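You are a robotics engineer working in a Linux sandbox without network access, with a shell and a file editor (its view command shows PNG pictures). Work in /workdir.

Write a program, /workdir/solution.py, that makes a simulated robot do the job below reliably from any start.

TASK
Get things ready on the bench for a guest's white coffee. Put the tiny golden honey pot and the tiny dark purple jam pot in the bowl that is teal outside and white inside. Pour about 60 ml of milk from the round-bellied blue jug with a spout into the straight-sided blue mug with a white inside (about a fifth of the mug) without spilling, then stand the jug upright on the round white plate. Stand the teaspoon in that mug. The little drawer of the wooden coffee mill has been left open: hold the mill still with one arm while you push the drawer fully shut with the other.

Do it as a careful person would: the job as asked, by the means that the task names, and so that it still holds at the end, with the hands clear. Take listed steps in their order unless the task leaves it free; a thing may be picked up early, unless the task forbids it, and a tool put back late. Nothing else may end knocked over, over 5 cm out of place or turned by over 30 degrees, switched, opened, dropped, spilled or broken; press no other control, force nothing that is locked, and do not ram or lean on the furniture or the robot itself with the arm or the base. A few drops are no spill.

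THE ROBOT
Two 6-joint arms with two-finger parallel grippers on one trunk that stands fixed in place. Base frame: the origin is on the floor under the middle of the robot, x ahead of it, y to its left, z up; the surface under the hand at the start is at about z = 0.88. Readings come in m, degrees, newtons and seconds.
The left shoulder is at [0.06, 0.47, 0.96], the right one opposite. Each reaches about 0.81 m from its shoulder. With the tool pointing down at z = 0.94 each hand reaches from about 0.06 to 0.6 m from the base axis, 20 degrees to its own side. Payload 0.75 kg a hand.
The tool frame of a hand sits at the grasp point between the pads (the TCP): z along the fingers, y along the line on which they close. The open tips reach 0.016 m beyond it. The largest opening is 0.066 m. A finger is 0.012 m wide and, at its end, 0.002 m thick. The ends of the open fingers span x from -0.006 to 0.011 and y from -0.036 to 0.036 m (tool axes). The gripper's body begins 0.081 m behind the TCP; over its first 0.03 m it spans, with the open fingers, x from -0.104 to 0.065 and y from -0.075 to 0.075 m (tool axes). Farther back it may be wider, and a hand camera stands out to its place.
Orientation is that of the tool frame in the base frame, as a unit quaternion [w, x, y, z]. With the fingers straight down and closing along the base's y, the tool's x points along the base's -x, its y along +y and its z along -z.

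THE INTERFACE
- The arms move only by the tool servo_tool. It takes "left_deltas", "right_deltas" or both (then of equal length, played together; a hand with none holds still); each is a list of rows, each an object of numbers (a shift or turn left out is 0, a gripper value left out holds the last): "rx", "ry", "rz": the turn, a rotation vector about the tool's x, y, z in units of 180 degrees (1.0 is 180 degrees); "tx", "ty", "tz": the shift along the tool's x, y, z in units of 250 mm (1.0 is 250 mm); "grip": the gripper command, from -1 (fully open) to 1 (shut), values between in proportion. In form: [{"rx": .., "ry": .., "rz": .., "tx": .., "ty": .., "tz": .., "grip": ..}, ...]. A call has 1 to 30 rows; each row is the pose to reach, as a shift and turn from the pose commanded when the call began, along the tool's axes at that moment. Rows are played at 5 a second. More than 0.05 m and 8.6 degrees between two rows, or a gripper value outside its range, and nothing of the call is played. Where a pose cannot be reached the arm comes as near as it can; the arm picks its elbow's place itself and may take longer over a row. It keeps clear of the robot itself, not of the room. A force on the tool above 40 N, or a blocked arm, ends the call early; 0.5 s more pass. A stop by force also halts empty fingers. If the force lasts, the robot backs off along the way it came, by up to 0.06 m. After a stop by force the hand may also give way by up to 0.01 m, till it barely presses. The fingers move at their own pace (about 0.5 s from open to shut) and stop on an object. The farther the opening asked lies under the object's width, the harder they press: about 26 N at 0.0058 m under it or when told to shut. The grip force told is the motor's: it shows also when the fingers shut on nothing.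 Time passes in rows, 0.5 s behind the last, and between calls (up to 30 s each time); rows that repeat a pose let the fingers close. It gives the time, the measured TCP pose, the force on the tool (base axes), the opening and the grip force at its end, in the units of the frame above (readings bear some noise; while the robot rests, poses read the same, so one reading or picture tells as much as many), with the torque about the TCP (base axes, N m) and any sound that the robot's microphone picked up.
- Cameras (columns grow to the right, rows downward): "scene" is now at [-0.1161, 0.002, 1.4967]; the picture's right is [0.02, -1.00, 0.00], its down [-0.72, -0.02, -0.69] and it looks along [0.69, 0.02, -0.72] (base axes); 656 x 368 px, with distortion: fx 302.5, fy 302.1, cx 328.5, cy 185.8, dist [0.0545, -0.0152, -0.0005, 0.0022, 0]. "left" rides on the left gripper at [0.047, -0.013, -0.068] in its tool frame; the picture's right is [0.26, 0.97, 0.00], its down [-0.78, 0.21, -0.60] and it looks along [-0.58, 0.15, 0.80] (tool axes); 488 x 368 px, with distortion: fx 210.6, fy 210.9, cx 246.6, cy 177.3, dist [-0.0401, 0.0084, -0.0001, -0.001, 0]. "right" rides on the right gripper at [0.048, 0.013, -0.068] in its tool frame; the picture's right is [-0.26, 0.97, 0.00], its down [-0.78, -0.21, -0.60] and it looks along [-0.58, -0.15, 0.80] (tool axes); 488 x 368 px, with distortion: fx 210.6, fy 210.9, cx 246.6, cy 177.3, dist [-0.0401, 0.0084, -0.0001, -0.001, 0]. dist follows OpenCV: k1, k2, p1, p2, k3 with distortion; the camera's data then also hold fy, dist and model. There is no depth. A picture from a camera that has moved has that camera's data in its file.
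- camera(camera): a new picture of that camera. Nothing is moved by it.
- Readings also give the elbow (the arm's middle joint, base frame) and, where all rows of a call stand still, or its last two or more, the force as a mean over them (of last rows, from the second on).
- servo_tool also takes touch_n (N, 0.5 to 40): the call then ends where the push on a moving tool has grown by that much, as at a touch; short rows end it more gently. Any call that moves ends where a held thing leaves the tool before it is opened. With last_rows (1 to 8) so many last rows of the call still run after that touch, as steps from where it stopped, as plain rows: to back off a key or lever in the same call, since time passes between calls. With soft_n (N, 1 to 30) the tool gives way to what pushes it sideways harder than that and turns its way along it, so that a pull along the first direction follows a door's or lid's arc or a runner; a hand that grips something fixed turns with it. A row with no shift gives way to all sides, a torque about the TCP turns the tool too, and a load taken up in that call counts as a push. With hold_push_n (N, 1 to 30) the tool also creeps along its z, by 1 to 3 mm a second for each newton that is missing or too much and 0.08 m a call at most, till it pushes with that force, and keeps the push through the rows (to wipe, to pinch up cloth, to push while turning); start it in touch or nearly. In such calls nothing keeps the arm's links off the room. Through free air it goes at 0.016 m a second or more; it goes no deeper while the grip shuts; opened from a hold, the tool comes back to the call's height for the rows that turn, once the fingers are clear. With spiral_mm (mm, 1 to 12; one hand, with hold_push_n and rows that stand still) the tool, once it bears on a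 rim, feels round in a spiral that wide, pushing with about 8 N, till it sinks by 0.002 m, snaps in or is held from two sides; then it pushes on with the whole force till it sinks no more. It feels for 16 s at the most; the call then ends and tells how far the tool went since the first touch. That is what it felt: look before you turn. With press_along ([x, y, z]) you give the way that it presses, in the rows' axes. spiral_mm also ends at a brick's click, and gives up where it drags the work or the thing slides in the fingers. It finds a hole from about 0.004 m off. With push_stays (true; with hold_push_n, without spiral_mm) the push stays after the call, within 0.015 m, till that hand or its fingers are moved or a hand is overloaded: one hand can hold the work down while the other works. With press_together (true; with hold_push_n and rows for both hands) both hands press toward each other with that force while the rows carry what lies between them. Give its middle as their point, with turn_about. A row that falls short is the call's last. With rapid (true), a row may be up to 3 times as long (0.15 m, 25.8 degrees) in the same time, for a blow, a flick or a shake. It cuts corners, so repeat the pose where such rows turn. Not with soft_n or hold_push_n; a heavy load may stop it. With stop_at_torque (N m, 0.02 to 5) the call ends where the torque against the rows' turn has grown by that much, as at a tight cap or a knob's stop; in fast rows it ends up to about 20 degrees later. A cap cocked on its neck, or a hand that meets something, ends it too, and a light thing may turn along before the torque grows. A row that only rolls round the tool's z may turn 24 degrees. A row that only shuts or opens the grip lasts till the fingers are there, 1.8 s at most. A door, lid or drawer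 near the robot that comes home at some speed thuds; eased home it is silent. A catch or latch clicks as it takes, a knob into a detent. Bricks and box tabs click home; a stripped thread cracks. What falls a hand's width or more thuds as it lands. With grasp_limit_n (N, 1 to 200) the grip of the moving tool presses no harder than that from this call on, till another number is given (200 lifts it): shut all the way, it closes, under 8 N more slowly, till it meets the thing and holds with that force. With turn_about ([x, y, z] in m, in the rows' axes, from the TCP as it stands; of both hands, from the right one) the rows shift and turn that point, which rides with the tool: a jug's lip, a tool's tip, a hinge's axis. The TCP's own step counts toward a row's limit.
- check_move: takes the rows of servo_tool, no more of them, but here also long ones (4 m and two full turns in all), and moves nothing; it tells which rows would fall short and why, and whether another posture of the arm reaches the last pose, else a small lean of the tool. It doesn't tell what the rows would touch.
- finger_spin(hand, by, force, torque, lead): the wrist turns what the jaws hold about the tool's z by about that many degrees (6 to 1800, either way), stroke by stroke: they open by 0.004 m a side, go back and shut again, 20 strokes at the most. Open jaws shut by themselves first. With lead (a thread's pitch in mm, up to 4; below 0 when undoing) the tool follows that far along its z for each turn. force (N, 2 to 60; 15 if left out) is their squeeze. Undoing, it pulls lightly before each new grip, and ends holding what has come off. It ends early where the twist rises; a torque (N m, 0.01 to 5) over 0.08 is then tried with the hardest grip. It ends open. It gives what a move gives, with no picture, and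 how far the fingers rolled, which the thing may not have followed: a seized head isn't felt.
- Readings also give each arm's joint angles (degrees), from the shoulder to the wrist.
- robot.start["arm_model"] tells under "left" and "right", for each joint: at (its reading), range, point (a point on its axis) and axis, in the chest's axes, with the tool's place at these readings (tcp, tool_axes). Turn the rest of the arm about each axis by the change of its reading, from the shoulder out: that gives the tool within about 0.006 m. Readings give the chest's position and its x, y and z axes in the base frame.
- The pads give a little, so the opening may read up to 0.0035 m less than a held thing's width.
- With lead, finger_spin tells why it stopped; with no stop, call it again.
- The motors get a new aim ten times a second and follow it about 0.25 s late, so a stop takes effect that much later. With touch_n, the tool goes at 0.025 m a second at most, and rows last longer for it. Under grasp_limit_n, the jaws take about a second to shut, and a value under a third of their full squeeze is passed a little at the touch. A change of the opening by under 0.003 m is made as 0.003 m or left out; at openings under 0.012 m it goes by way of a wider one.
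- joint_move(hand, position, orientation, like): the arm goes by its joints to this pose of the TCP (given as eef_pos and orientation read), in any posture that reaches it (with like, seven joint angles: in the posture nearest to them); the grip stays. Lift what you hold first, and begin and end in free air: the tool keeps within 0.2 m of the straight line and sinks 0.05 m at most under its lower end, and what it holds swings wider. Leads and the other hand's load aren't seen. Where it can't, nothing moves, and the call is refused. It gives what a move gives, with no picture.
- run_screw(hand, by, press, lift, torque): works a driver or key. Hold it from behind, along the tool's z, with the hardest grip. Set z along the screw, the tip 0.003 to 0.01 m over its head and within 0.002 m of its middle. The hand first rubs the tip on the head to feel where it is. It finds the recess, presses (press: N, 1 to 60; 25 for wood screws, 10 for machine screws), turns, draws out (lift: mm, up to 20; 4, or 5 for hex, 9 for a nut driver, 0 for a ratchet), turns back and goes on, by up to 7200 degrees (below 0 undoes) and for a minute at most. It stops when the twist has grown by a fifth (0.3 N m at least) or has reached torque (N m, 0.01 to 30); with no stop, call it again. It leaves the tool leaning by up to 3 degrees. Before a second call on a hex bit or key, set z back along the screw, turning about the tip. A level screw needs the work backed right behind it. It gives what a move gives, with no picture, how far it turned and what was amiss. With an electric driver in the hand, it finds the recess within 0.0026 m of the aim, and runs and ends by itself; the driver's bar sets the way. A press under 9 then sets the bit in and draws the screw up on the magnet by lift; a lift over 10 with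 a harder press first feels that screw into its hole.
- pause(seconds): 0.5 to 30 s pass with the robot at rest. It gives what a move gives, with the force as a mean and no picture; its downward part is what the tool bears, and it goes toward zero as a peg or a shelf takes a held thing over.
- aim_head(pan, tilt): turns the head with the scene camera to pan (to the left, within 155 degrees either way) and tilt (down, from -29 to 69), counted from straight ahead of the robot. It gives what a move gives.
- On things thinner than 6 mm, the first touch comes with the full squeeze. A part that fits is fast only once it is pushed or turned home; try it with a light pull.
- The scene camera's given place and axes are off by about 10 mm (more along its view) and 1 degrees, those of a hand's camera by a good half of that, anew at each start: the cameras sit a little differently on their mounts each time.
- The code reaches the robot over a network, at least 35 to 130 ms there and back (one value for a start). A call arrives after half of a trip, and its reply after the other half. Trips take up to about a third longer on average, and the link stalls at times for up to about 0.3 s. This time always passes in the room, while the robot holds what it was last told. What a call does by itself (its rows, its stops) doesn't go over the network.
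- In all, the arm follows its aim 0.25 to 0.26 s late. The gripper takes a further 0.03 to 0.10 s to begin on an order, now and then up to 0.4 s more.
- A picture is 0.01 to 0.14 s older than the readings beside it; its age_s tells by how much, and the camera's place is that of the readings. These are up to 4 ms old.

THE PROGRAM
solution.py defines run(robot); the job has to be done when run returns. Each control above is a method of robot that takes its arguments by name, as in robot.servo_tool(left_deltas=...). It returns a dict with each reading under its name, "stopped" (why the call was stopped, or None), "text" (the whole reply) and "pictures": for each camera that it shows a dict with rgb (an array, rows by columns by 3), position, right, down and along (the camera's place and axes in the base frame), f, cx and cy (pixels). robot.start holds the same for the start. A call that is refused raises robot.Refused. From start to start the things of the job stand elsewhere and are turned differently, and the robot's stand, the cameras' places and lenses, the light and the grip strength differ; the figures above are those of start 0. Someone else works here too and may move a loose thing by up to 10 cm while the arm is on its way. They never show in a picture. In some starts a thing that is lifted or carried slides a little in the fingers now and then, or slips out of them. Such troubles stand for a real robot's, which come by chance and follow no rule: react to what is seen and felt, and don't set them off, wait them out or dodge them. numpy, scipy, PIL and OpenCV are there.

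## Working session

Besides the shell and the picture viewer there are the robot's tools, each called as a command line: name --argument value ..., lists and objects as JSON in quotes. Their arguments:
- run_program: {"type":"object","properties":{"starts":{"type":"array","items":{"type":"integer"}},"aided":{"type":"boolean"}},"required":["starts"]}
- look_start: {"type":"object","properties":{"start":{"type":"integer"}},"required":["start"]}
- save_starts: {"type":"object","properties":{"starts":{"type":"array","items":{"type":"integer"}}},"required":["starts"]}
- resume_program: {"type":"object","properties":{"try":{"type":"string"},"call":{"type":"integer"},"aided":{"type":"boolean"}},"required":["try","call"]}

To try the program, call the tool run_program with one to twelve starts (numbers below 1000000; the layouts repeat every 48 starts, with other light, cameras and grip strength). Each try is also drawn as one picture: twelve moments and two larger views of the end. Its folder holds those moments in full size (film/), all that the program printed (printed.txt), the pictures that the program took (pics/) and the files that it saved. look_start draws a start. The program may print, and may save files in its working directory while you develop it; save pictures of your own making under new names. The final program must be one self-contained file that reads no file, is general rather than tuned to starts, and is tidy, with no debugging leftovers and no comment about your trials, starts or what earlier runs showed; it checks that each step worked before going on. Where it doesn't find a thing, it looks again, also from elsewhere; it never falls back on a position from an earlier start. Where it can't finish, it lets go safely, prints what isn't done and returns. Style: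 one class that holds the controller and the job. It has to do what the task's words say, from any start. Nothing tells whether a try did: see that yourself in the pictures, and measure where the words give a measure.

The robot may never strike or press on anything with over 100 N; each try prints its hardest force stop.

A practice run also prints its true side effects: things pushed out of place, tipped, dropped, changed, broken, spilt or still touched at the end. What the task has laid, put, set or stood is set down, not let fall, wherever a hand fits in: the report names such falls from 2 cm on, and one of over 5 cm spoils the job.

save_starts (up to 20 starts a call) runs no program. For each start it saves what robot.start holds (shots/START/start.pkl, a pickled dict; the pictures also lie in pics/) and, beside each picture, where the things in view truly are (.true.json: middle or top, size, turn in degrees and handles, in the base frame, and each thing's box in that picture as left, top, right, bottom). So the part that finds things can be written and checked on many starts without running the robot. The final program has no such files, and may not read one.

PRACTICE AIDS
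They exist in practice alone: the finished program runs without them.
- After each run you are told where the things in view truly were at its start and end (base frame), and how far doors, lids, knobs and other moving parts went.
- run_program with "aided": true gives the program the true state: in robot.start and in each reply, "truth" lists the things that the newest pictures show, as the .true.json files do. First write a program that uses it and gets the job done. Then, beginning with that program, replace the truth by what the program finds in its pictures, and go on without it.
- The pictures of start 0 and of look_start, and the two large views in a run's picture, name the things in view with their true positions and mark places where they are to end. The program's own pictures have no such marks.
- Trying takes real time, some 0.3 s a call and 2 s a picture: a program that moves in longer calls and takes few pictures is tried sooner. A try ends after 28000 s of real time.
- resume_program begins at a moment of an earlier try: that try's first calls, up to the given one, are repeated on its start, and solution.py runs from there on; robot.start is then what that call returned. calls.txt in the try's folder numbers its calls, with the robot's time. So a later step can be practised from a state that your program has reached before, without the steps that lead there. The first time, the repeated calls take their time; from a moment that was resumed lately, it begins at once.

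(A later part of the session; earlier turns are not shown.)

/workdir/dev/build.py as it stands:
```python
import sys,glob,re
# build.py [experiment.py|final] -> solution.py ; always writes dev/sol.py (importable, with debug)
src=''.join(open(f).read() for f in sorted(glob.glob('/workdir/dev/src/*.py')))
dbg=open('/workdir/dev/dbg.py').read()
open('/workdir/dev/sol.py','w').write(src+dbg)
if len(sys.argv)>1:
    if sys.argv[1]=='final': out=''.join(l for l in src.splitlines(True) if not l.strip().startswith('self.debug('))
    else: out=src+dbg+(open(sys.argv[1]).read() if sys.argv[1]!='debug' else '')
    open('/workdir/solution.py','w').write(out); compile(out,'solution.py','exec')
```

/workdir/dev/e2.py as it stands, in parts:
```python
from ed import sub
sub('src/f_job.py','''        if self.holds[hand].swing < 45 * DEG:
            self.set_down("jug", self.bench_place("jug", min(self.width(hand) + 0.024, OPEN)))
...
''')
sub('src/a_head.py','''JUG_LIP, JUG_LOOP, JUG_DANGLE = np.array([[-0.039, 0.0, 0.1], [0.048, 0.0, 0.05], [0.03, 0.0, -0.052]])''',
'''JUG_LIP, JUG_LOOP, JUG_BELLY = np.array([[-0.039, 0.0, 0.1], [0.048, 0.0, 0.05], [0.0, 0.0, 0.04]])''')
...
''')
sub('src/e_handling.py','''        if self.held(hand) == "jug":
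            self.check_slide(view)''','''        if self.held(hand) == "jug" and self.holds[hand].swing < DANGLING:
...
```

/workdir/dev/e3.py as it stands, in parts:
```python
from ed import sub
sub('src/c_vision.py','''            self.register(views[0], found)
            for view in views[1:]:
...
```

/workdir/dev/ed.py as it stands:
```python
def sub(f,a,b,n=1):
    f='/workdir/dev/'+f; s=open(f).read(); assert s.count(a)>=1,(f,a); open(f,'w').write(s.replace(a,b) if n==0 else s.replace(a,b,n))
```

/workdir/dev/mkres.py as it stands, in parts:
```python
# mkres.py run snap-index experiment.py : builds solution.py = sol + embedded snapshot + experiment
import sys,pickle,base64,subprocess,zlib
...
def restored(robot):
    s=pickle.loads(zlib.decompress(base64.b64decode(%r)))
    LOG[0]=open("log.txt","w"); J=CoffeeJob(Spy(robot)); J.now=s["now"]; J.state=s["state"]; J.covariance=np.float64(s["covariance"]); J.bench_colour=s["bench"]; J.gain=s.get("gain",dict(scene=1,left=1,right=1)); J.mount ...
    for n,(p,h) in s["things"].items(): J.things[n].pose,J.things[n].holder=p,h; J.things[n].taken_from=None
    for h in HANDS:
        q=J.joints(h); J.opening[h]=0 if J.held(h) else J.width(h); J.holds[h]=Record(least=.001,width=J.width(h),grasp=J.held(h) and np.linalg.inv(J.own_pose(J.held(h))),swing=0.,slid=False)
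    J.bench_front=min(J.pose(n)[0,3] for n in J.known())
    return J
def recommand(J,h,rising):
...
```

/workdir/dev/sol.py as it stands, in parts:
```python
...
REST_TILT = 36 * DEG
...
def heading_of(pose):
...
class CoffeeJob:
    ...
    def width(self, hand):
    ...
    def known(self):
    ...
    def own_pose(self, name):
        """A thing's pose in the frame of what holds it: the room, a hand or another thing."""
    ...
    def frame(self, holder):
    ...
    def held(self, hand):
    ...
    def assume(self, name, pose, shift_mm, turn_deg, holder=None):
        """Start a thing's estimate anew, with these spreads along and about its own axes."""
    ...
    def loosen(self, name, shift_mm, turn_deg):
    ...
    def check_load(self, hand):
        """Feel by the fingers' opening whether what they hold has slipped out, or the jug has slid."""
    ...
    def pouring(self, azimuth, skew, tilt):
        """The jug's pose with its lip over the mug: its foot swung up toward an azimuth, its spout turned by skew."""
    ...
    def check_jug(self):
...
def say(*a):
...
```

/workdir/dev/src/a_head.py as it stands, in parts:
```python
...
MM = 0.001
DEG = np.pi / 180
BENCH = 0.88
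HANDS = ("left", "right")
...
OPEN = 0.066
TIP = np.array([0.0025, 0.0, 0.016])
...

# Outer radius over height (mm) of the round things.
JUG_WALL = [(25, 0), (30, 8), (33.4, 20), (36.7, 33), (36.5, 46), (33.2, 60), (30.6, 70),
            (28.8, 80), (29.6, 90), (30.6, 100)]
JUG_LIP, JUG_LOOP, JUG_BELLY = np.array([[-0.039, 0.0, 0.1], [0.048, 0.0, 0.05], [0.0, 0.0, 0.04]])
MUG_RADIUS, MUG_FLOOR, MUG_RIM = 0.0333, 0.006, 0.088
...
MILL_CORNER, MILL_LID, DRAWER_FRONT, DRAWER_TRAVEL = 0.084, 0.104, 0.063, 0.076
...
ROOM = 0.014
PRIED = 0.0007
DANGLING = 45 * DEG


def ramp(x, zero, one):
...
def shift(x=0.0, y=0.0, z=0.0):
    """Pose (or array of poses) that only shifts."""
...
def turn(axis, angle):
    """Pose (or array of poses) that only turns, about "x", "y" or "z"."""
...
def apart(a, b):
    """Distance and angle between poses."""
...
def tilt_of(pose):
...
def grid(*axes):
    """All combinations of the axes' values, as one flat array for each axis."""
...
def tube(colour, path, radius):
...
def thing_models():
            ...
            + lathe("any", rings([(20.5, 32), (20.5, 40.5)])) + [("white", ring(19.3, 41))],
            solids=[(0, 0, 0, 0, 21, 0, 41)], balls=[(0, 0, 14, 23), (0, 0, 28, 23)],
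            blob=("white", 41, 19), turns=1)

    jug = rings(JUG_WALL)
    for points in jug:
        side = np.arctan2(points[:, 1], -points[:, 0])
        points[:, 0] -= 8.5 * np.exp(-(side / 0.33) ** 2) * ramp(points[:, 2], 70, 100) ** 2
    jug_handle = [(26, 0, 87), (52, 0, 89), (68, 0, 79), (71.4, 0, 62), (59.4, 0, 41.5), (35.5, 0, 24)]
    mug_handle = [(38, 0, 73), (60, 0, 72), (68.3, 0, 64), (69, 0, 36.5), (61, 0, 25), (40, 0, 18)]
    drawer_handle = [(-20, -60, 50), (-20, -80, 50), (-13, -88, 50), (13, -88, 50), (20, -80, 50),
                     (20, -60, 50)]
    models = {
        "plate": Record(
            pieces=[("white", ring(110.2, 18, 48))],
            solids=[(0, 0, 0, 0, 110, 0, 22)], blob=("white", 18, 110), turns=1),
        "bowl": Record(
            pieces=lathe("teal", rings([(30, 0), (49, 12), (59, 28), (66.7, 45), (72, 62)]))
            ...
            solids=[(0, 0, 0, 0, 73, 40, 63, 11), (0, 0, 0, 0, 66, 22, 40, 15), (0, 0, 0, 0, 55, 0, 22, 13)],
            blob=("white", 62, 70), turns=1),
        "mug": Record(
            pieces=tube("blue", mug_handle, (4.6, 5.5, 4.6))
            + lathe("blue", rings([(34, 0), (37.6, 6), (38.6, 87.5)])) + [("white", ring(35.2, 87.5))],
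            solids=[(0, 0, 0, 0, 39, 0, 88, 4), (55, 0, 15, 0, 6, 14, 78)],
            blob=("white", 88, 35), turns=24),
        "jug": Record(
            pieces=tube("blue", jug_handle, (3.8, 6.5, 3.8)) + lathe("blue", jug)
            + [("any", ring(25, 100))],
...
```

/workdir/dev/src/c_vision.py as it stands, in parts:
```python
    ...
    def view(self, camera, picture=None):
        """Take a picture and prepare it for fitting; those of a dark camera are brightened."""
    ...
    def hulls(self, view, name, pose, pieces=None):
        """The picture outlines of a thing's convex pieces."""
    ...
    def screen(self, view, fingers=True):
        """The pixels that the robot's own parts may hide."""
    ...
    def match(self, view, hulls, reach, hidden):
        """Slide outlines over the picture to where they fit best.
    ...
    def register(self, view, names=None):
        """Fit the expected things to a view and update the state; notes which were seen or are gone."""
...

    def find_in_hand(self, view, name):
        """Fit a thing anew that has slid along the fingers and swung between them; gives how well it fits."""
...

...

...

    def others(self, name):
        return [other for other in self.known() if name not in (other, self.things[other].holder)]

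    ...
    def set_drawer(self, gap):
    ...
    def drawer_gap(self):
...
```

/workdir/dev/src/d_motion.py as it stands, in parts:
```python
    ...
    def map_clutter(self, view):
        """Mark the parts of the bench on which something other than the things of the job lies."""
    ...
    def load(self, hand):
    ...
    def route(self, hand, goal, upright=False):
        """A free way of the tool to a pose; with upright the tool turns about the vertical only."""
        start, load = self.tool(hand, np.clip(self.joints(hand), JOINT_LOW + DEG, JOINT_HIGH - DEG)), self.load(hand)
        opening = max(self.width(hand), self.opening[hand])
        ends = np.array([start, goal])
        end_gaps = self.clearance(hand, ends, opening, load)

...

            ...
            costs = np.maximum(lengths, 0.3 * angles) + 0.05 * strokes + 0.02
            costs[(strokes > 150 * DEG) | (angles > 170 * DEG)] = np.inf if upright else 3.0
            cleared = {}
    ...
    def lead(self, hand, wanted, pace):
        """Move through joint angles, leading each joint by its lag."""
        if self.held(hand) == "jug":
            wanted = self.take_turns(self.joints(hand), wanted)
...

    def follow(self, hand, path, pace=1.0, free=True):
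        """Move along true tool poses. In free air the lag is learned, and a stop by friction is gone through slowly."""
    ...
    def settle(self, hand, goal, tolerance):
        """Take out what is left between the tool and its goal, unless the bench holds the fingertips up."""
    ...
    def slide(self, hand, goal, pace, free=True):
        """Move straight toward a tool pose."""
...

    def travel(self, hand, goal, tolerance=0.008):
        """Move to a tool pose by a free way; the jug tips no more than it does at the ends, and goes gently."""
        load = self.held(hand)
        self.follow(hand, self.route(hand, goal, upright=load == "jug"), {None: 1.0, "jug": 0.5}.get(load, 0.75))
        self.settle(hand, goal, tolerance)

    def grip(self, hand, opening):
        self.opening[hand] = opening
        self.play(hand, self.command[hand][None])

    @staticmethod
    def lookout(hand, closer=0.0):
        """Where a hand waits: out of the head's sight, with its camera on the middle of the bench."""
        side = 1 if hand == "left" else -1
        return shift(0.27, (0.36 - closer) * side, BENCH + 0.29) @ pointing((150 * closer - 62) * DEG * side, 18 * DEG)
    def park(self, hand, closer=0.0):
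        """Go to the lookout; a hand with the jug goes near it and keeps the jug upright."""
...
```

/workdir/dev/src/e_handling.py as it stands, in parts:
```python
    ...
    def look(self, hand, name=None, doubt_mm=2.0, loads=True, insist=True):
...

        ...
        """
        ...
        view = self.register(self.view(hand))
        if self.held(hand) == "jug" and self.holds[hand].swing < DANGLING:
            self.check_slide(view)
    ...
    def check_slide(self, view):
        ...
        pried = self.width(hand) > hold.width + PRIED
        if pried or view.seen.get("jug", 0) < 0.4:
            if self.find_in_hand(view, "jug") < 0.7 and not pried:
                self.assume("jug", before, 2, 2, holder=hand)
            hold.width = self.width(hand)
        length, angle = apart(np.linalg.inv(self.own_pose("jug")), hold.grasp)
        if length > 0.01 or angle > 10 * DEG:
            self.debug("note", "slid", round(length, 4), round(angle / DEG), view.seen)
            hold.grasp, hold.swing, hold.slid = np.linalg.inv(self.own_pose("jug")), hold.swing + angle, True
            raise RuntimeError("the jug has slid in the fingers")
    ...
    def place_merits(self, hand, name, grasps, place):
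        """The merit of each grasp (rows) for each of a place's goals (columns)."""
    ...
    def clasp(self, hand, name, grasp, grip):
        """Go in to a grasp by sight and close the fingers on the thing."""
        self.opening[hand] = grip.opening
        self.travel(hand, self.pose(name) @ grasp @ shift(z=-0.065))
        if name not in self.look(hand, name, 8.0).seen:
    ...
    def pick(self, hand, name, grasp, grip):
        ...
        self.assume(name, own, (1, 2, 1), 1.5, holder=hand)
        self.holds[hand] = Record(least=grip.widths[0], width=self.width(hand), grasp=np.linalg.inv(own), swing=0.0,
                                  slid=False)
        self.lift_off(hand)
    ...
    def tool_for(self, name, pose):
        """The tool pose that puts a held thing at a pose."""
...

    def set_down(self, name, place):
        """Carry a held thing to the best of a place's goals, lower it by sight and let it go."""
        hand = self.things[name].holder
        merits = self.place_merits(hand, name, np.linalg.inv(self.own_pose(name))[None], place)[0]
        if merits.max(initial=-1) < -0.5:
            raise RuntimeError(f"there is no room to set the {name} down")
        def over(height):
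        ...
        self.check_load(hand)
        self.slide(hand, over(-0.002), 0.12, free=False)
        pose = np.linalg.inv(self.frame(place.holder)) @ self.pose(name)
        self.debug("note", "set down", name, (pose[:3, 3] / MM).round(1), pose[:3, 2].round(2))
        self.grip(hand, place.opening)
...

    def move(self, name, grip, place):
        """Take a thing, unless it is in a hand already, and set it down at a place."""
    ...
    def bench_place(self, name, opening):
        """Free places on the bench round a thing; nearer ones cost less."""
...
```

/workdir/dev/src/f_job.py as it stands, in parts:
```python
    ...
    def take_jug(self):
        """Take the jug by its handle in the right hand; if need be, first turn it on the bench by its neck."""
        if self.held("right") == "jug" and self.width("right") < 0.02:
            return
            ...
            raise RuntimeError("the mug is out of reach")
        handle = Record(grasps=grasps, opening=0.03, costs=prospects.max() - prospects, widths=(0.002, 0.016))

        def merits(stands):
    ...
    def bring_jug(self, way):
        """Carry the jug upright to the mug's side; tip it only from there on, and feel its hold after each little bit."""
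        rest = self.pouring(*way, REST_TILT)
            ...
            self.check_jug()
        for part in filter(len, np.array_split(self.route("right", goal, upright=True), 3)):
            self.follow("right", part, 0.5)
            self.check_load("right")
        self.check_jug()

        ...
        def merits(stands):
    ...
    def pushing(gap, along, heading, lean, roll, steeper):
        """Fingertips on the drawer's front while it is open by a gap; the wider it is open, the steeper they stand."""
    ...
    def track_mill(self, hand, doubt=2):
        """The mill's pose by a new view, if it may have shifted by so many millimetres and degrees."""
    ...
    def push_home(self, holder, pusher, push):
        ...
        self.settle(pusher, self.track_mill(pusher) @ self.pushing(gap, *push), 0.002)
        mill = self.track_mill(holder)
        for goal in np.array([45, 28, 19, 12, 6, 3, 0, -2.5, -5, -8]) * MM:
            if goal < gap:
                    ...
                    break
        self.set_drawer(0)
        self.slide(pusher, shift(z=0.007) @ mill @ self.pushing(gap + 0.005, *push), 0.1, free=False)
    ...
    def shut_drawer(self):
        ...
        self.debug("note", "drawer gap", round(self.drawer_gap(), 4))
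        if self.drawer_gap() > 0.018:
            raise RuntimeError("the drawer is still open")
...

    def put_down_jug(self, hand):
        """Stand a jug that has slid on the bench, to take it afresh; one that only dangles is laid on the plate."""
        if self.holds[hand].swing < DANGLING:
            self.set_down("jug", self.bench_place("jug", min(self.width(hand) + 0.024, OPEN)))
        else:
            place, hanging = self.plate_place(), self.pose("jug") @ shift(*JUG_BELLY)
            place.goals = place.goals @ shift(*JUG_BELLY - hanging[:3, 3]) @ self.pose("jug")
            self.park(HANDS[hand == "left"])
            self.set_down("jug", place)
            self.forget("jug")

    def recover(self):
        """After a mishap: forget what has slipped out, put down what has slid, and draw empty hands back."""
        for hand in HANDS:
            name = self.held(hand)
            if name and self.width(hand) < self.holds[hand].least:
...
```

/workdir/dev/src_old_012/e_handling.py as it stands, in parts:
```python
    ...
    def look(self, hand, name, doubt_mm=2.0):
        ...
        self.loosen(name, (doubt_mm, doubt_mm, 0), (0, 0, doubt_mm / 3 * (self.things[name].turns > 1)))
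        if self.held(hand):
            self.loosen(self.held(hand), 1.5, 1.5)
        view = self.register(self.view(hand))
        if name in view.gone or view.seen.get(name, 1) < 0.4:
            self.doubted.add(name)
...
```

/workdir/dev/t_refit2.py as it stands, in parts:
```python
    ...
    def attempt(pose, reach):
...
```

View /tmp/a.png

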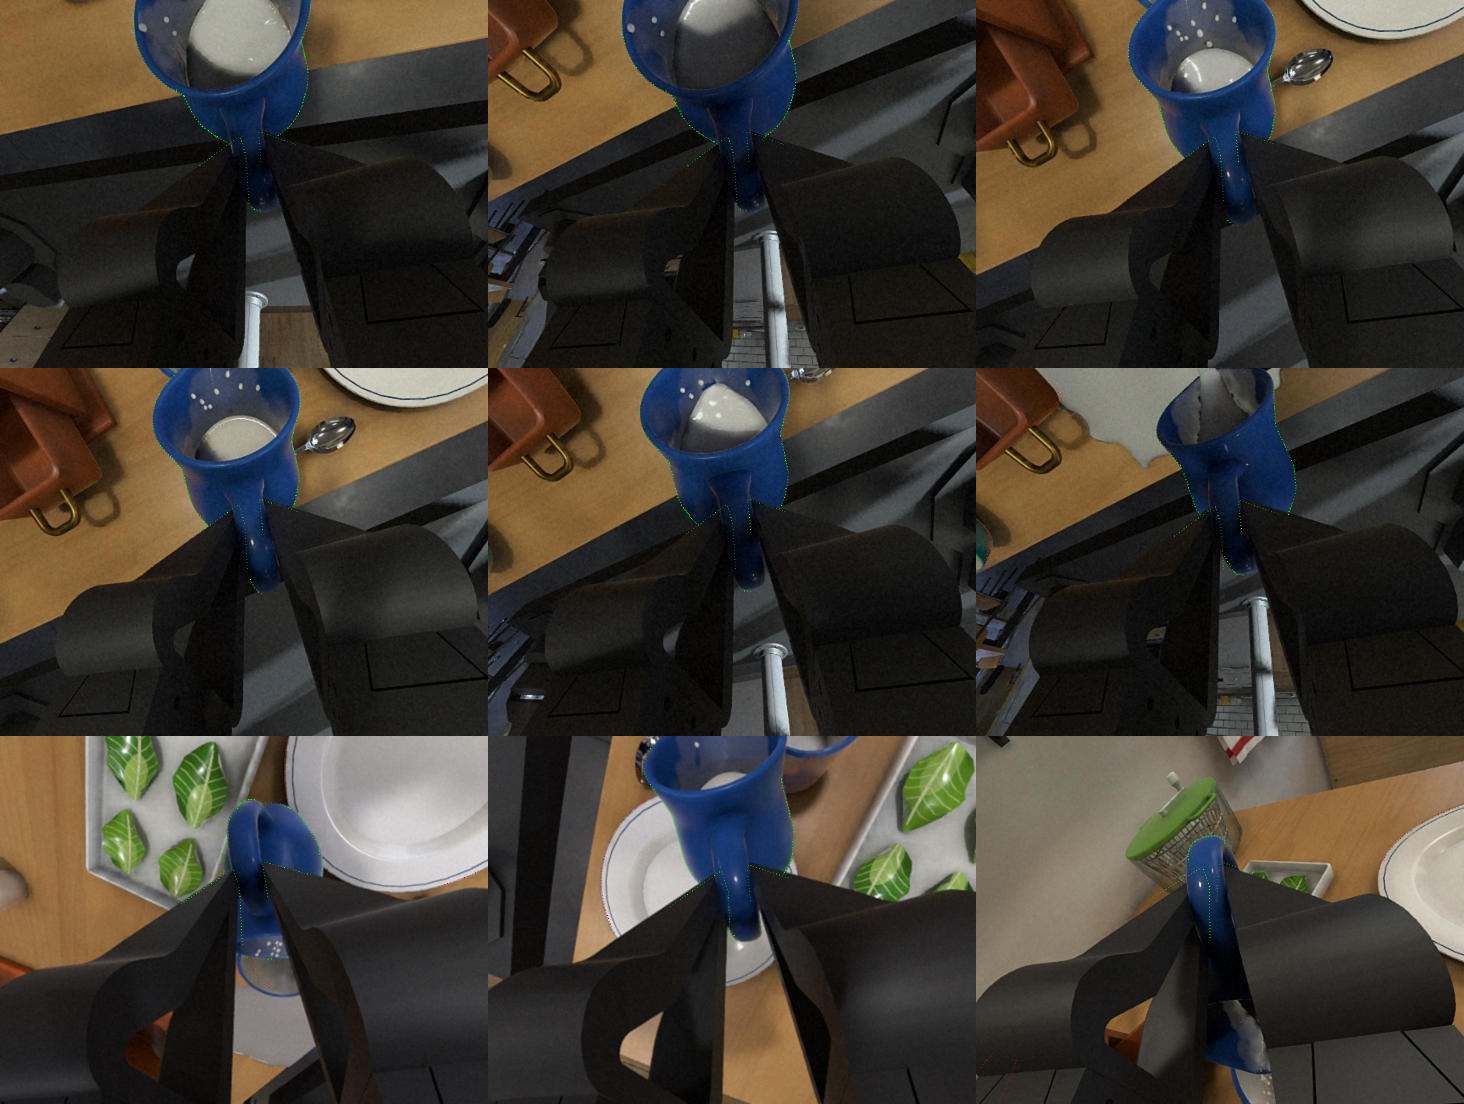

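```bash
cd /workdir/dev; cp -r src src_old_048; cat > e1.py <<'E'
from ed import sub
import re
def between(f,a,b,new):
    s=open(f).read(); i=s.index(a); j=s.index(b,i); open(f,'w').write(s[:i]+new+s[j:])
sub('src/a_head.py','DANGLING = 45 * DEG\n','')
sub('src/a_head.py','JUG_LIP, JUG_LOOP, JUG_BELLY = np.array([[-0.039, 0.0, 0.1], [0.048, 0.0, 0.05], [0.0, 0.0, 0.04]])',
'''JUG_HANDLE = [(26, 0, 87), (52, 0, 89), (68, 0, 79), (71.4, 0, 62), (59.4, 0, 41.5), (35.5, 0, 24)]
JUG_LIP, JUG_LOOP, JUG_TOE = np.array([[-0.039, 0.0, 0.1], [0.048, 0.0, 0.05], [-0.026, 0.0, 0.0]])''')
sub('src/a_head.py','# Outer radius over height (mm) of the round things.','# The jug\'s outer radius over its height and the middle line of its handle (mm); measures of the things.')
sub('src/a_head.py','    jug_handle = [(26, 0, 87), (52, 0, 89), (68, 0, 79), (71.4, 0, 62), (59.4, 0, 41.5), (35.5, 0, 24)]\n','')
sub('src/a_head.py','tube("blue", jug_handle,','tube("blue", JUG_HANDLE,')
between('src/c_vision.py','    def find_in_hand','    def others','''    def find_slid_jug(self, view):
        """Fit the jug anew whose handle has slid along the fingers and swung between them; gives how well it fits."""
        tool, hidden = self.tool(view.camera), self.screen(view)
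        state, covariance = self.state, self.covariance

        def matched(pose, reach):
            fit = self.match(view, self.hulls(view, "jug", pose), reach, hidden)
            step = np.r_[fit.step, 0] * (view.back @ pose @ shift(z=0.07))[2, 3] / view.lens["f"]
            return Record(pose=shift(*view.pose[:3, :3] @ step) @ pose, score=fit.score)

        def fitted(pose):
            self.state, self.covariance = state.copy(), covariance.copy()
            self.assume("jug", np.linalg.inv(tool) @ pose, 5, 6, holder=view.camera)
            self.register(view, ["jug"])
            self.loosen("jug", 3, 3)
            return self.register(view, ["jug"]).seen.get("jug", 0) + matched(self.pose("jug"), 0).score

        bend, along, swing = grid((1, 2, 3), np.array([-25, -12, 0, 12]) * MM, np.arange(-70, 21, 10) * DEG)
        pinched = np.array(JUG_HANDLE)[np.int32(bend)] * MM
        turned = shift(*-self.own_pose("jug")[:3, 3]) @ self.own_pose("jug")
        poses = tool @ shift(TIP[0], 0, along) @ turn("y", swing) @ turned @ shift(*-pinched.T)
        guesses = sorted((matched(pose, 30) for pose in poses), key=lambda guess: -guess.score)[:16]
        fitted(max([self.pose("jug")] + [guess.pose for guess in guesses], key=fitted))
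        return view.seen.get("jug", 0)

''')
sub('src/e_handling.py','if self.held(hand) == "jug" and self.holds[hand].swing < DANGLING:','if self.held(hand) == "jug":')
sub('src/e_handling.py','''        if pried or view.seen.get("jug", 0) < 0.4:
            if self.find_in_hand(view, "jug") < 0.7 and not pried:
''','''        if hold.width < HANDLE_WIDTH and (pried or view.seen.get("jug", 0) < 0.4):
            if self.find_slid_jug(view) < 0.7 and not pried:
''')
sub('src/e_handling.py','''            hold.width = self.width(hand)
''','''        hold.width = self.width(hand) if pried else hold.width
''')
sub('src/e_handling.py','hold.grasp, hold.swing, hold.slid = np.linalg.inv(self.own_pose("jug")), hold.swing + angle, True','hold.grasp, hold.slid = np.linalg.inv(self.own_pose("jug")), True')
sub('src/e_handling.py','''grasp=np.linalg.inv(own), swing=0.0,
                                  slid=False)''','grasp=np.linalg.inv(own), slid=False)')
sub('src/a_head.py','PRIED = 0.0007\n','HANDLE_WIDTH = 0.016\nPRIED = 0.0007\n')
sub('src/f_job.py','self.width("right") < 0.02:','self.width("right") < HANDLE_WIDTH:')
sub('src/f_job.py','widths=(0.002, 0.016))','widths=(0.002, HANDLE_WIDTH))')
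sub('src/e_handling.py','''        self.opening[hand] = grip.opening
        self.travel(''','''        if self.held(hand):
            raise RuntimeError(f"the {hand} hand still holds the {self.held(hand)}")
        self.opening[hand] = grip.opening
        self.travel(''')
sub('src/e_handling.py','''    def set_down(self, name, place):
        """Carry a held thing to the best of a place's goals, lower it by sight and let it go."""''','''    def lower(self, name, place):
        """Carry a held thing to the best of a place's goals and lower it by sight till it rests."""''')
sub('src/e_handling.py','''        pose = np.linalg.inv(self.frame(place.holder)) @ self.pose(name)
''','''
    def release(self, name, place):
        hand, pose = self.things[name].holder, np.linalg.inv(self.frame(place.holder)) @ self.pose(name)
''')
sub('src/e_handling.py','''    def move(self, name, grip, place):''','''    def set_down(self, name, place):
        self.lower(name, place)
        self.release(name, place)

    def move(self, name, grip, place):''')
between('src/f_job.py','    def put_down_jug','    def recover','''    def put_down_jug(self, hand):
        """Land a jug that has slid on the edge of its foot, much as it hangs, and roll it upright on the bench."""
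        tilts = np.linspace(min(tilt_of(self.pose("jug")), 40 * DEG), 0, 12)
        rolls = shift(*JUG_TOE) @ turn("y", -tilts) @ shift(*-JUG_TOE)
        place = self.bench_place("jug", min(self.width(hand) + 0.024, OPEN))
        place.costs = (0.004 * apart(place.goals, self.pose("jug"))[1]
                       - self.place_merits(hand, "jug", np.linalg.inv(self.own_pose("jug"))[None], place)[0])
        place.goals = place.goals @ rolls[0]
        self.park(HANDS[hand == "left"])
        goal = self.lower("jug", place)
        self.follow(hand, self.tool_for("jug", shift(z=-0.002) @ goal @ np.linalg.inv(rolls[0]) @ rolls), 0.2, free=False)
        self.release("jug", place)
        self.loosen("jug", (5, 5, 0), 0)

''')
sub('src/e_handling.py','''lower it by sight till it rests."""''','''lower it by sight till it rests; gives that goal."""''')
sub('src/e_handling.py','''        self.slide(hand, over(-0.002), 0.12, free=False)
''','''        self.slide(hand, over(-0.002), 0.12, free=False)
        return place.goals[merits.argmax()]
''')
# drawer
between('src/f_job.py','        mill = self.track_mill(holder)\n        for goal','        self.set_drawer(0)','''        first = mill = self.track_mill(holder)
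        for goal in np.array([45, 28, 19, 12, 6, 2, -1, -3.5, -6, -8.5, -11]) * MM:
            if goal < gap:
                self.follow(pusher, mill @ self.pushing(np.linspace(gap, goal, 8)[1:], *push),
                            0.15 if goal > 0.02 else 0.05, free=goal > 0.015)
                gap = goal
                self.set_drawer(max(gap, 0))
                front = self.track_mill(holder) @ shift(y=-DRAWER_FRONT)
                mill = self.pose("mill") if goal > 0.01 else mill
                given = (np.linalg.inv(mill) @ front)[1, 3] + DRAWER_FRONT
                held_back = -(np.linalg.inv(mill) @ self.tool(pusher) @ shift(*TIP))[1, 3] - DRAWER_FRONT - goal
                self.debug("note", "pushed", round(goal, 4), "given", round(given, 4), "held", round(held_back, 4), "z", round((self.tool(pusher) @ shift(*TIP))[2, 3] - BENCH, 4))
                if apart(first, self.pose("mill"))[0] > 0.012 or goal < 0 and (given > 0.0018 or held_back > 0.007):
                    break
''')
sub('src/f_job.py','if self.drawer_gap() > 0.018:','if self.drawer_gap() > 0.01:')
# route
sub('src/d_motion.py','''            costs[(strokes > 150''','''            if load:
                overhang = ramp((nodes @ load[1])[:, 0, 3] - self.bench_front, 0.06, -0.03)
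                costs += 0.5 * costs * (overhang[:, None] + overhang)
            costs[(strokes > 150''')
sub('src/d_motion.py','"""A free way of the tool to a pose; with upright the tool turns about the vertical only."""','''"""A free way of the tool to a pose; with upright the tool turns about the vertical only.

        A load is kept over the bench where that can be done.
        """''')
sub('mkres.py','swing=0.,','')
E
python3 e1.py; grep -n "JUG_BELLY\|DANGLING\|find_in_hand" src/*.py; python3 build.py debug; export OMP_NUM_THREADS=1; timeout 550 python3 t_job.py 2>&1 | tail -52 | cut -c1-150
```

```text
0 t=222 cpu=4 q3=46 J l 0.0123 [160.   8. U 0.0072 0.033 36 S left 0.0384 [ M 0.0264 le 
1 t=197 cpu=4 q3=47 J  0.007 [140.  24. U 0.0066 0.037 37 S left 0.0386 [ M 0.0263 le 
2 t=195 cpu=3 q3=46 J  0.0084 [340. -24. U 0.0013 0.094 27 S right 0.036 [ M 0.0272 le 
3 t=229 cpu=4 q3=32 J r 0.0097 [340.   0. U -0.0011 0.094 28 S left 0.0396 [ M 0.0239 le 
4 t=200 cpu=3 q3=45 J  0.0059 [330.   0. U -0.0008 0.087 30 S right 0.039 [ M 0.0263 le 
5 t=217 cpu=3 q3=33 J l 0.0078 [320. -16. U 0.0039 0.067 34 S left 0.0356 [ M 0.0269 le LIFT jug 0.015 180 [0.005 0.005 0.005 0.001 0.001 0.003] [0.00
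6 t=222 cpu=3 q3=33 J r 0.0056 [320. -16. U 0.0014 0.067 34 S left 0.0356 [ M 0.0269 le 
7 t=65 cpu=1 q3=35 J   U  S right 0.0299  M   the handles of the jug and the drawer are hooked into each other Not done: pour the milk; stand the jug 
8 t=215 cpu=4 q3=41 J l 0.0122 [160.   8. U 0.007 0.033 36 S left 0.0423 [ M 0.0221 le 
9 t=203 cpu=4 q3=44 J r 0.0095 [330.   0. U 0.0035 0.075 29 S right 0.0373  M 0.0276 le 
10 t=223 cpu=4 q3=41 J l 0.0039 [140.  24. U 0.0053 0.041 38 S left 0.0314 [ M 0.0134 le 
11 t=226 cpu=4 q3=35 J l 0.0073 [330.   0. U 0.001 0.075 32 S left 0.0385 [ M 0.0287 le 
12 t=219 cpu=4 q3=32 J l 0.0079 [310. -16. U 0.0047 0.047 37 S left 0.0377 [ M 0.0264 le LIFT jug 0.015 180 [0.005 0.005 0.005 0.001 0.001 0.003] [0.0
13 t=190 cpu=2 q3=38 J  0.0004 [0. 0. U -0.0039 0.122 31 S right 0.0384  M 0.0218 ri 
14 t=221 cpu=3 q3=48 J r 0.0062 [20.  0. U -0.0051 0.142 31 S right 0.0391  M 0.0252 le 
15 t=212 cpu=4 q3=46 J r 0.0013 [340.   0. U -0.0023 0.107 26 S right 0.0358  M 0.0271 le 
16 t=195 cpu=4 q3=39 J  0.0122 [160.   8. U 0.0069 0.033 36 S left 0.0397 [ M 0.0267 le 
17 t=203 cpu=4 q3=46 J  0.0127 [150.   8. U 0.0066 0.032 37 S right 0.0364  M 0.0257 le 
18 t=243 cpu=3 q3=42 J r -0.001 [310. -32. U 0.0012 0.047 37 S left 0.0346 [ M 0.0247 le 
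19 t=191 cpu=4 q3=42 J  0.0016 [150.   0. U 0.0072 0.032 36 S right 0.0379  M 0.0254 le 
20 t=240 cpu=4 q3=31 J l 0.0061 [330. -16. U 0.0005 0.075 33 S left 0.038 [  M 0.0267 le LIFT honey 0.03 120 [-0.006 -0.006 -0.015 -0.02  -0.02  -0.01
21 t=218 cpu=4 q3=35 J r 0.0102 [350.   0. U -0.0031 0.114 25 S left 0.0393 [ M 0.0287 le 
22 t=207 cpu=3 q3=53 J l 0.0075 [150.  24. U 0.0068 0.036 38 S right 0.0404  M 0.02 righ LIFT jam 0.015 60 [0.008 0.008 0.003 0.002 0.002 0.003] [0.00
23 t=223 cpu=4 q3=35 J l 0.0085 [150.  24. U 0.0065 0.036 38 S left 0.04 [ 0 M 0.0217 le 
24 t=226 cpu=5 q3=44 J r 0.0099 [350.   0. U -0.0028 0.128 24 S right 0.0379  M 0.0288 le LIFT jug 0.015 180 [0.005 0.005 0.005 0.001 0.001 0.003] [0.
25 t=210 cpu=4 q3=46 J l 0.0123 [160.   8. U 0.0072 0.033 36 S right 0.0371  M 0.0204 ri 
26 t=215 cpu=3 q3=34 J r 0.0102 [350.   0. U -0.0018 0.114 25 S right 0.0391  M 0.0192 ri 
27 t=221 cpu=4 q3=32 J l 0.0067 [320. -24. U 0.0036 0.067 35 S left 0.0366 [ M 0.0264 le LIFT honey 0.015 90 [ 0.003  0.003 -0.002 -0.003 -0.003 -0.00
28 t=209 cpu=5 q3=35 J r 0.0102 [350.   0. U -0.0018 0.114 25 S right 0.0364  M 0.0287 le 
29 t=233 cpu=3 q3=42 J l 0.0024 [310. -32. U 0.0048 0.048 38 S left 0.0359 [ M 0.0247 le LIFT jug 0.015 180 [0.005 0.005 0.005 0.001 0.001 0.003] [0.0
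30 t=215 cpu=4 q3=32 J l 0.0052 [150.  16. U 0.007 0.034 37 S right 0.0353  M 0.0257 le 
31 t=212 cpu=5 q3=34 J r 0.0123 [160.   8. U 0.0072 0.033 36 S left 0.0378 [ M 0.0274 le 
32 t=189 cpu=3 q3=45 J  0.0101 [330. -16. U 0.0032 0.056 33 S right 0.0389  M 0.0255 le 
33 t=202 cpu=4 q3=44 J  0.0047 [30.  0. U -0.0091 0.185 26 S right 0.0375  M 0.0276 le 
34 t=202 cpu=4 q3=42 J  0.0126 [160.   8. U 0.0069 0.033 36 S left 0.039 [  M 0.0266 le 
35 t=197 cpu=3 q3=40 J  0.0101 [330.  -8. U 0.0022 0.075 31 S right 0.0421  M 0.0226 le 
36 t=224 cpu=3 q3=33 J l 0.0078 [320. -16. U 0.0039 0.067 34 S left 0.0356 [ M 0.0269 le LIFT honey 0.03 120 [-0.006 -0.006 -0.015 -0.02  -0.02  -0.01
37 t=221 cpu=3 q3=46 J l 0.0124 [160.   8. U 0.0071 0.033 36 S left 0.0414 [ M 0.0186 ri 
38 t=77 cpu=1 q3=54 J   U  S right 0.0335  M   the handles of the jug and the drawer are hooked into each other Not done: pour the milk; stand the jug
39 t=218 cpu=4 q3=42 J r 0.0102 [10.  0. U -0.0045 0.142 26 S right 0.0396  M 0.0288 le LIFT jug 0.015 180 [0.005 0.005 0.005 0.001 0.001 0.003] [0.00
40 t=223 cpu=5 q3=46 J r 0.0093 [330.   0. U 0.0012 0.075 32 S right 0.0359  M 0.0288 le LIFT honey 0.03 90 [-0.002 -0.002 -0.008 -0.01  -0.01  -0.009
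41 t=215 cpu=4 q3=40 J l 0.0074 [150.  24. U 0.0069 0.036 38 S left 0.0344 [ M 0.0286 le 
42 t=196 cpu=2 q3=33 J  0.0078 [320. -16. U 0.003 0.067 34 S left 0.0378 [ M 0.0197 ri 
43 t=220 cpu=4 q3=32 J l 0.0104 [150.  16. U 0.0069 0.034 37 S left 0.0386 [ M 0.0249 le 
44 t=197 cpu=3 q3=37 J  0.0104 [310. -16. U 0.006 0.038 37 S left 0.0416 [ M 0.0196 le 
45 t=198 cpu=3 q3=40 J  -0.002 [330.   0. U 0.0032 0.044 30 S right 0.038 [ M 0.0276 le 
46 t=221 cpu=4 q3=33 J l 0.0078 [320. -16. U 0.0039 0.067 34 S left 0.0356 [ M 0.0269 le LIFT jug 0.015 180 [0.005 0.005 0.005 0.001 0.001 0.003] [0.0
47 t=224 cpu=3 q3=31 J l 0.0025 [140.  32. U 0.0056 0.043 38 S left 0.0371 [ M 0.0184 ri 
```

```bash
cd /workdir/dev; cat > x_back.py <<'E'
TILT=-22
def run(robot):
    J=restored(robot); h="right"
    J.things["jug"].taken_from=J.pose("jug")[:3,3].copy()
    for n in ("honey","jam"): pass
    def show(tag):
        r=J.now; c=robot.camera(camera=h); T=[t for t in c.get("truth",[]) if "jug" in t["name"]]
        say("SHOW",tag,r["time"],r[h+"_eef_pos"],r[h+"_width"],'model',round(tilt_of(J.pose("jug"))/DEG) if "jug" in J.known() else None,T and (T[0]["tilt"],T[0]["centre"]))
    recommand(J,"right",[0,0,0,1,1,1]); recommand(J,"left",[0,0,1,1,1,1]); show("rec")
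    back=shift(z=.04)@turn("y",-TILT*DEG)@shift(z=-.04)
    J.slide(h,J.tool_for("jug",shift(z=.008)@J.pose("jug")@back),0.4); show("tilted")
    way=np.array([320,-16])*DEG
    rest=J.pouring(*way,REST_TILT)
    goal=shift(.46,-.24,BENCH+.1)@turn("z",heading_of(rest))@back
    J.travel(h,J.tool_for("jug",goal),0.02); show("there")
    try: J.check_jug()
    except RuntimeError as e:
        say("ERR",e); show("refit")
        J.attempt(J.recover,3); show("recovered")
    J.view("scene")
E
python3 mkres.py 048_start138 43 x_back.py; grep -n "^ *\(8[0-3]\)\b" ../runs/048_start138/calls.txt | cut -c1-120; sed -n 1,3p ../runs/048_start138/calls.txt | cut -c1-150;  sed -n 68,73p ../runs/048_start138/calls.txt | cut -c1-150
```

```text
call 70 time 78.2
80:80 115.9 s servo_tool
81:81 116.9 s servo_tool
82:82 117.7 s servo_tool
83:83 118.7 s servo_tool
1 2.0 s joint_move
2 4.1 s joint_move
3 5.3 s aim_head
68 77.0 s servo_tool
69 78.2 s servo_tool
70 78.3 s camera
71 82.9 s servo_tool
72 83.0 s camera
73 102.1 s servo_tool
```

resume_program --try "048_start138" --call 70 --aided true

```text
start 138: the program ran to its end; ended at 92 s after 12 calls; force stops 0; side effects: milk jug tipped; spilled 7 ml or g; mug was pushed out of place; milk jug is still touched; something was spilt; picture: runs/049_start138/film.png
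truly, at the start (base frame, m): small honey pot middle [0.355, 0.187, 0.9], turned 73.0 degrees; bowl top [0.486, 0.419, 0.887], turned 179.0 degrees; small jam pot middle [0.467, 0.308, 0.9], turned 94.0 degrees; milk jug middle [0.358, 0.011, 0.93], turned -106.0 degrees; blue mug middle [0.461, -0.13, 0.924], turned 180.0 degrees; plate top [0.46, -0.31, 0.885], turned 0.0 degrees; coffee mill middle [0.591, 0.072, 0.978], turned -152.0 degrees; coffee mill drawer middle [0.558, 0.134, 0.921], slid to 0.06 (shut 0.0, open 0.075); teaspoon middle [0.37, -0.15, 0.887], turned -90.0 degrees; coffee mill crank middle [0.538, 0.044, 1.101], turned to 0.0 degrees (shut 0.0, open 360.0); plate middle [0.46, -0.31, 0.891], turned 0.0 degrees; teal breakfast bowl middle [0.486, 0.419, 0.911], turned 179.0 degrees; orange half middle [0.631, 0.238, 0.912], turned 8.0 degrees
truly, at the end (base frame, m): small honey pot middle [0.486, 0.438, 0.907], turned 95.0 degrees; bowl top [0.486, 0.419, 0.887], turned 179.0 degrees; small jam pot middle [0.486, 0.397, 0.91], turned 123.0 degrees; milk jug middle [0.487, -0.274, 0.962], turned -54.0 degrees; blue mug middle [0.496, -0.176, 0.926], turned -137.0 degrees; plate top [0.46, -0.31, 0.885], turned 0.0 degrees; coffee mill middle [0.591, 0.072, 0.978], turned -152.0 degrees; coffee mill drawer middle [0.558, 0.134, 0.921], slid to 0.06 (shut 0.0, open 0.075); teaspoon middle [0.37, -0.15, 0.887], turned -90.0 degrees; plate middle [0.46, -0.31, 0.891], turned 0.0 degrees; lettuce leaf middle [0.629, -0.313, 0.893], turned -90.0 degrees; lettuce leaf middle [0.628, -0.22, 0.894], turned -89.0 degrees; tray of washed lettuce middle [0.665, -0.22, 0.892], turned -90.0 degrees; lettuce leaf middle [0.627, -0.128, 0.894], turned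 -92.0 degrees; lettuce leaf middle [0.702, -0.311, 0.893], turned -82.0 degrees; lettuce leaf middle [0.702, -0.22, 0.892], turned -85.0 degrees
truly, parts that move: coffee mill drawer slides from 0 (shut) to 75 (open) mm: 60 at the start, 60 to 60 on the way, 60 at the end; coffee mill crank turns from 0 (shut) to 360 (open) degrees: 0 at the start, 0 to 0 on the way, 0 at the end
At 91 s: there is no room to set the jug down.
```

```bash
cd /workdir; grep -v "^  \[" runs/049_start138/log.txt | cut -c1-200; cd dev; ls ../runs/049_start138/ov_* | tail -1; python3 m.py /tmp/m.png 3 0.6 ../runs/049_start138/film/0[6-9]* ../runs/049_start138/film/1* 
```

```text
      #1 joint r n=0 t=79.1 p=[0.3451, -0.0161, 0.9636] w=0.0061 g=25.0 F=[-2.1, -1.8, -9.7] q=[56, 23, 78, 7, 58, 162] 
      #2 joint l n=0 t=79.9 p=[0.2594, 0.3651, 1.1711] w=0.0659 g=0.1 F=[9.1, -1.6, 8.5] q=[18, -30, 98, 12, 100, -44] 
SHOW rec 79.9 [0.3452, -0.0161, 0.9639] 0.0061 model 2 (2, [0.356, 0.009, 0.95])
      #3 servo r n=10 t=82.6 p=[0.3424, -0.025, 0.9447] w=0.0061 g=24.8 F=[12.4, 16.8, -6.8] q=[53, 15, 103, 32, 26, 136] 
SHOW tilted 82.6 [0.3424, -0.025, 0.9447] 0.0061 model 19 (19, [0.354, 0.004, 0.942])
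      #4 servo r n=24 t=88.2 p=[0.4916, -0.2779, 1.0163] w=0.0125 g=24.8 F=[-23.9, -5.8, -7.1] q=[9, 33, 60, 39, 104, 71] 
    settle right [ 1.7 -1.5 -5.6] [[-0.1, 0.2, -0.1, -0.6, 0.0, 0.0], [-0.0, 0.8, 0.4, -0.7, -0.3, -0.3]]
SHOW there 88.2 [0.4916, -0.2779, 1.0163] 0.0125 model 21 (51, [0.486, -0.274, 0.962])
 t=88.2 slid 0.026 72 {'jug': np.float64(0.8111111111111111)}
ERR the jug has slid in the fingers
SHOW refit 88.2 [0.4916, -0.2779, 1.0163] 0.0125 model 50 (51, [0.487, -0.274, 0.962])
      #6 servo l n=1 t=91.3 p=[0.258, 0.3656, 1.1706] w=0.0659 g=0.1 F=[6.1, -1.9, 2.5] q=[18, -30, 98, 12, 100, -44] 
 t=91.3 TROUBLE there is no room to set the jug down
 t=91.3 TROUBLE there is no room to set the jug down
 t=91.3 TROUBLE there is no room to set the jug down
SHOW recovered 91.3 [0.4924, -0.2778, 1.0163] 0.0125 model 50 (51, [0.487, -0.274, 0.962])
../runs/049_start138/ov_037_right.jpg
```

View /workdir/runs/049_start138/film.png

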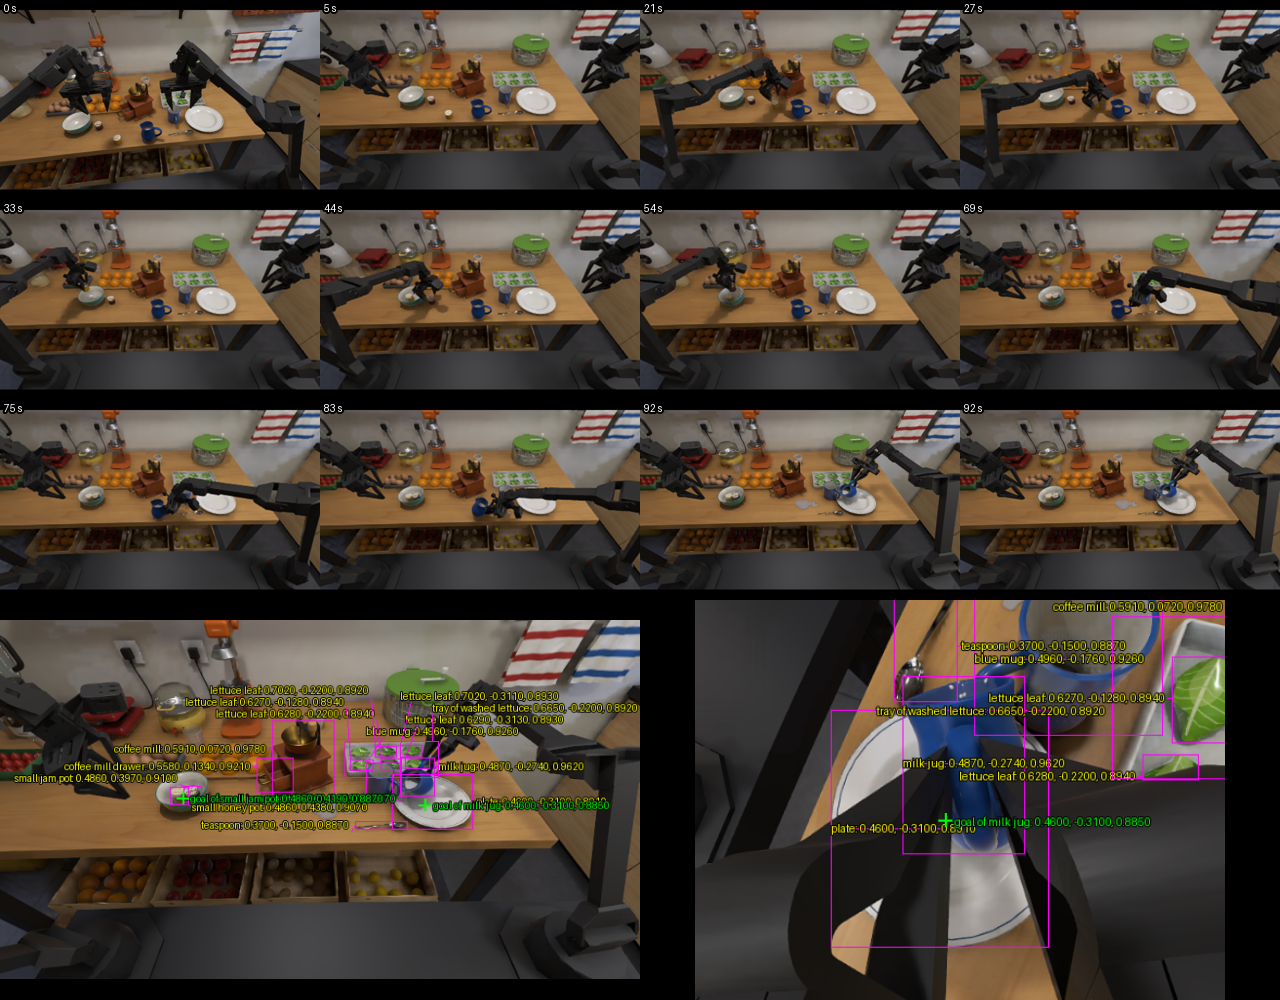

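```bash
cd /workdir/dev; cat > e2.py <<'E'
from ed import sub
def between(f,a,b,new):
    s=open(f).read(); i=s.index(a); j=s.index(b,i); open(f,'w').write(s[:i]+new+s[j:])
between('src/d_motion.py','    def travel','    def grip','''    def travel(self, hand, goal, tolerance=0.008):
        """Move to a tool pose by a free way.

        The jug tips no more than it does at the ends, and goes gently, in short stretches with its hold felt after each.
        """
        load = self.held(hand)
        path = self.route(hand, goal, upright=load == "jug")
        for stretch in np.array_split(path, len(path) // 7 + 1 if load == "jug" else 1):
            self.follow(hand, stretch, {None: 1.0, "jug": 0.5}.get(load, 0.75))
            if load:
                self.check_load(hand)
        self.settle(hand, goal, tolerance)

''')
sub('src/f_job.py','''        for part in filter(len, np.array_split(self.route("right", goal, upright=True), 3)):
            self.follow("right", part, 0.5)
            self.check_load("right")
''','''        self.travel("right", goal)
''')
sub('src/f_job.py','"""Carry the jug upright to the mug\'s side; tip it only from there on, and feel its hold after each little bit."""','"""Carry the jug upright to the mug\'s side, and tip it only from there on."""')
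between('src/f_job.py','    def put_down_jug','    def recover','''    def put_down_jug(self, hand):
        """Land a jug that has slid on the edge of its foot, much as it hangs, and roll it upright on the bench."""
        own = self.own_pose("jug")
        tilts = np.linspace(min(tilt_of(self.pose("jug")), 45 * DEG), max(110 * DEG - tilt_of(own), 0), 12)
        rolls = shift(*JUG_TOE) @ turn("y", -tilts) @ shift(*-JUG_TOE)
        place = self.bench_place("jug", min(self.width(hand) + 0.024, OPEN))
        stands = place.goals
        self.park(HANDS[hand == "left"])
        place.goals = stands @ rolls[-1]
        place.costs = (0.004 * apart(stands, self.pose("jug"))[1]
                       - self.place_merits(hand, "jug", np.linalg.inv(own)[None], place)[0])
        place.goals = stands @ rolls[0]
        stand = self.lower("jug", place) @ np.linalg.inv(rolls[0])
        self.follow(hand, self.tool_for("jug", shift(z=-0.002) @ stand @ rolls), 0.2, free=False)
        self.release("jug", place)
        self.stand("jug", stand[:2, 3], heading_of(stand), 6)

''')
E
python3 e2.py; cat > x_go.py <<'E'
def run(robot):
    J=restored(robot); h="right"
    J.things["jug"].taken_from=J.pose("jug")[:3,3].copy()
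    recommand(J,"right",[0,0,0,1,1,1]); recommand(J,"left",[0,0,1,1,1,1]); J.map_clutter(J.view("scene"))
    J.robot.watch="jug"
    for step in (J.pour_milk,J.put_jug): say("RESULT",J.attempt(step,7))
E
python3 mkres.py 044_start225 35 x_go.py
```

```text
call 68 time 72.7
```

resume_program --try "044_start225" --call 68 --aided true

```text
start 225: the program ran to its end; ended at 264 s after 204 calls; force stops 0; side effects: spilled 31 ml or g; something was spilt; picture: runs/050_start225/film.png
truly, at the start (base frame, m): small honey pot middle [0.336, 0.117, 0.9], turned -51.0 degrees; bowl top [0.371, 0.293, 0.887], turned -92.0 degrees; small jam pot middle [0.421, 0.158, 0.9], turned -61.0 degrees; milk jug middle [0.315, -0.057, 0.93], turned -167.0 degrees; blue mug middle [0.423, -0.186, 0.924], turned -13.0 degrees; plate top [0.41, -0.36, 0.885], turned 0.0 degrees; coffee mill middle [0.5, 0.01, 0.978], turned -90.0 degrees; coffee mill drawer middle [0.429, 0.01, 0.921], slid to 0.06 (shut 0.0, open 0.075); teaspoon middle [0.32, -0.2, 0.887], turned -90.0 degrees; coffee mill crank middle [0.5, -0.05, 1.101], turned to 0.0 degrees (shut 0.0, open 360.0); teal breakfast bowl middle [0.371, 0.293, 0.911], turned -92.0 degrees; egg middle [0.579, 0.502, 0.91], turned 161.0 degrees; plate middle [0.41, -0.36, 0.891], turned 0.0 degrees; egg middle [0.594, 0.544, 0.91], turned 95.0 degrees; orange half middle [0.58, 0.353, 0.912], turned 58.0 degrees; egg middle [0.595, 0.585, 0.91], turned 57.0 degrees
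truly, at the end (base frame, m): small honey pot middle [0.371, 0.313, 0.908], turned -19.0 degrees; bowl top [0.37, 0.292, 0.887], turned -91.0 degrees; small jam pot middle [0.371, 0.271, 0.91], turned -31.0 degrees; milk jug middle [0.431, -0.36, 0.935], turned 0.0 degrees; blue mug middle [0.423, -0.186, 0.924], turned -13.0 degrees; plate top [0.41, -0.36, 0.885], turned 0.0 degrees; coffee mill middle [0.5, 0.01, 0.978], turned -90.0 degrees; coffee mill drawer middle [0.429, 0.01, 0.921], slid to 0.06 (shut 0.0, open 0.075); teaspoon middle [0.32, -0.2, 0.887], turned -90.0 degrees; mug top [0.405, -0.182, 0.886], turned -13.0 degrees; lettuce leaf middle [0.579, -0.363, 0.893], turned -90.0 degrees; plate middle [0.41, -0.36, 0.891], turned 0.0 degrees; lettuce leaf middle [0.578, -0.27, 0.894], turned -89.0 degrees; tray of washed lettuce middle [0.615, -0.27, 0.892], turned -90.0 degrees; lettuce leaf middle [0.652, -0.361, 0.893], turned -82.0 degrees; lettuce leaf middle [0.652, -0.27, 0.892], turned -85.0 degrees
truly, parts that move: coffee mill drawer slides from 0 (shut) to 75 (open) mm: 60 at the start, 60 to 60 on the way, 60 at the end; coffee mill crank turns from 0 (shut) to 360 (open) degrees: 0 at the start, -0.6 to 0 on the way, -0.6 at the end
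At 77 s: the jug has slid in the fingers.
The mug holds about 57 ml of milk.
```

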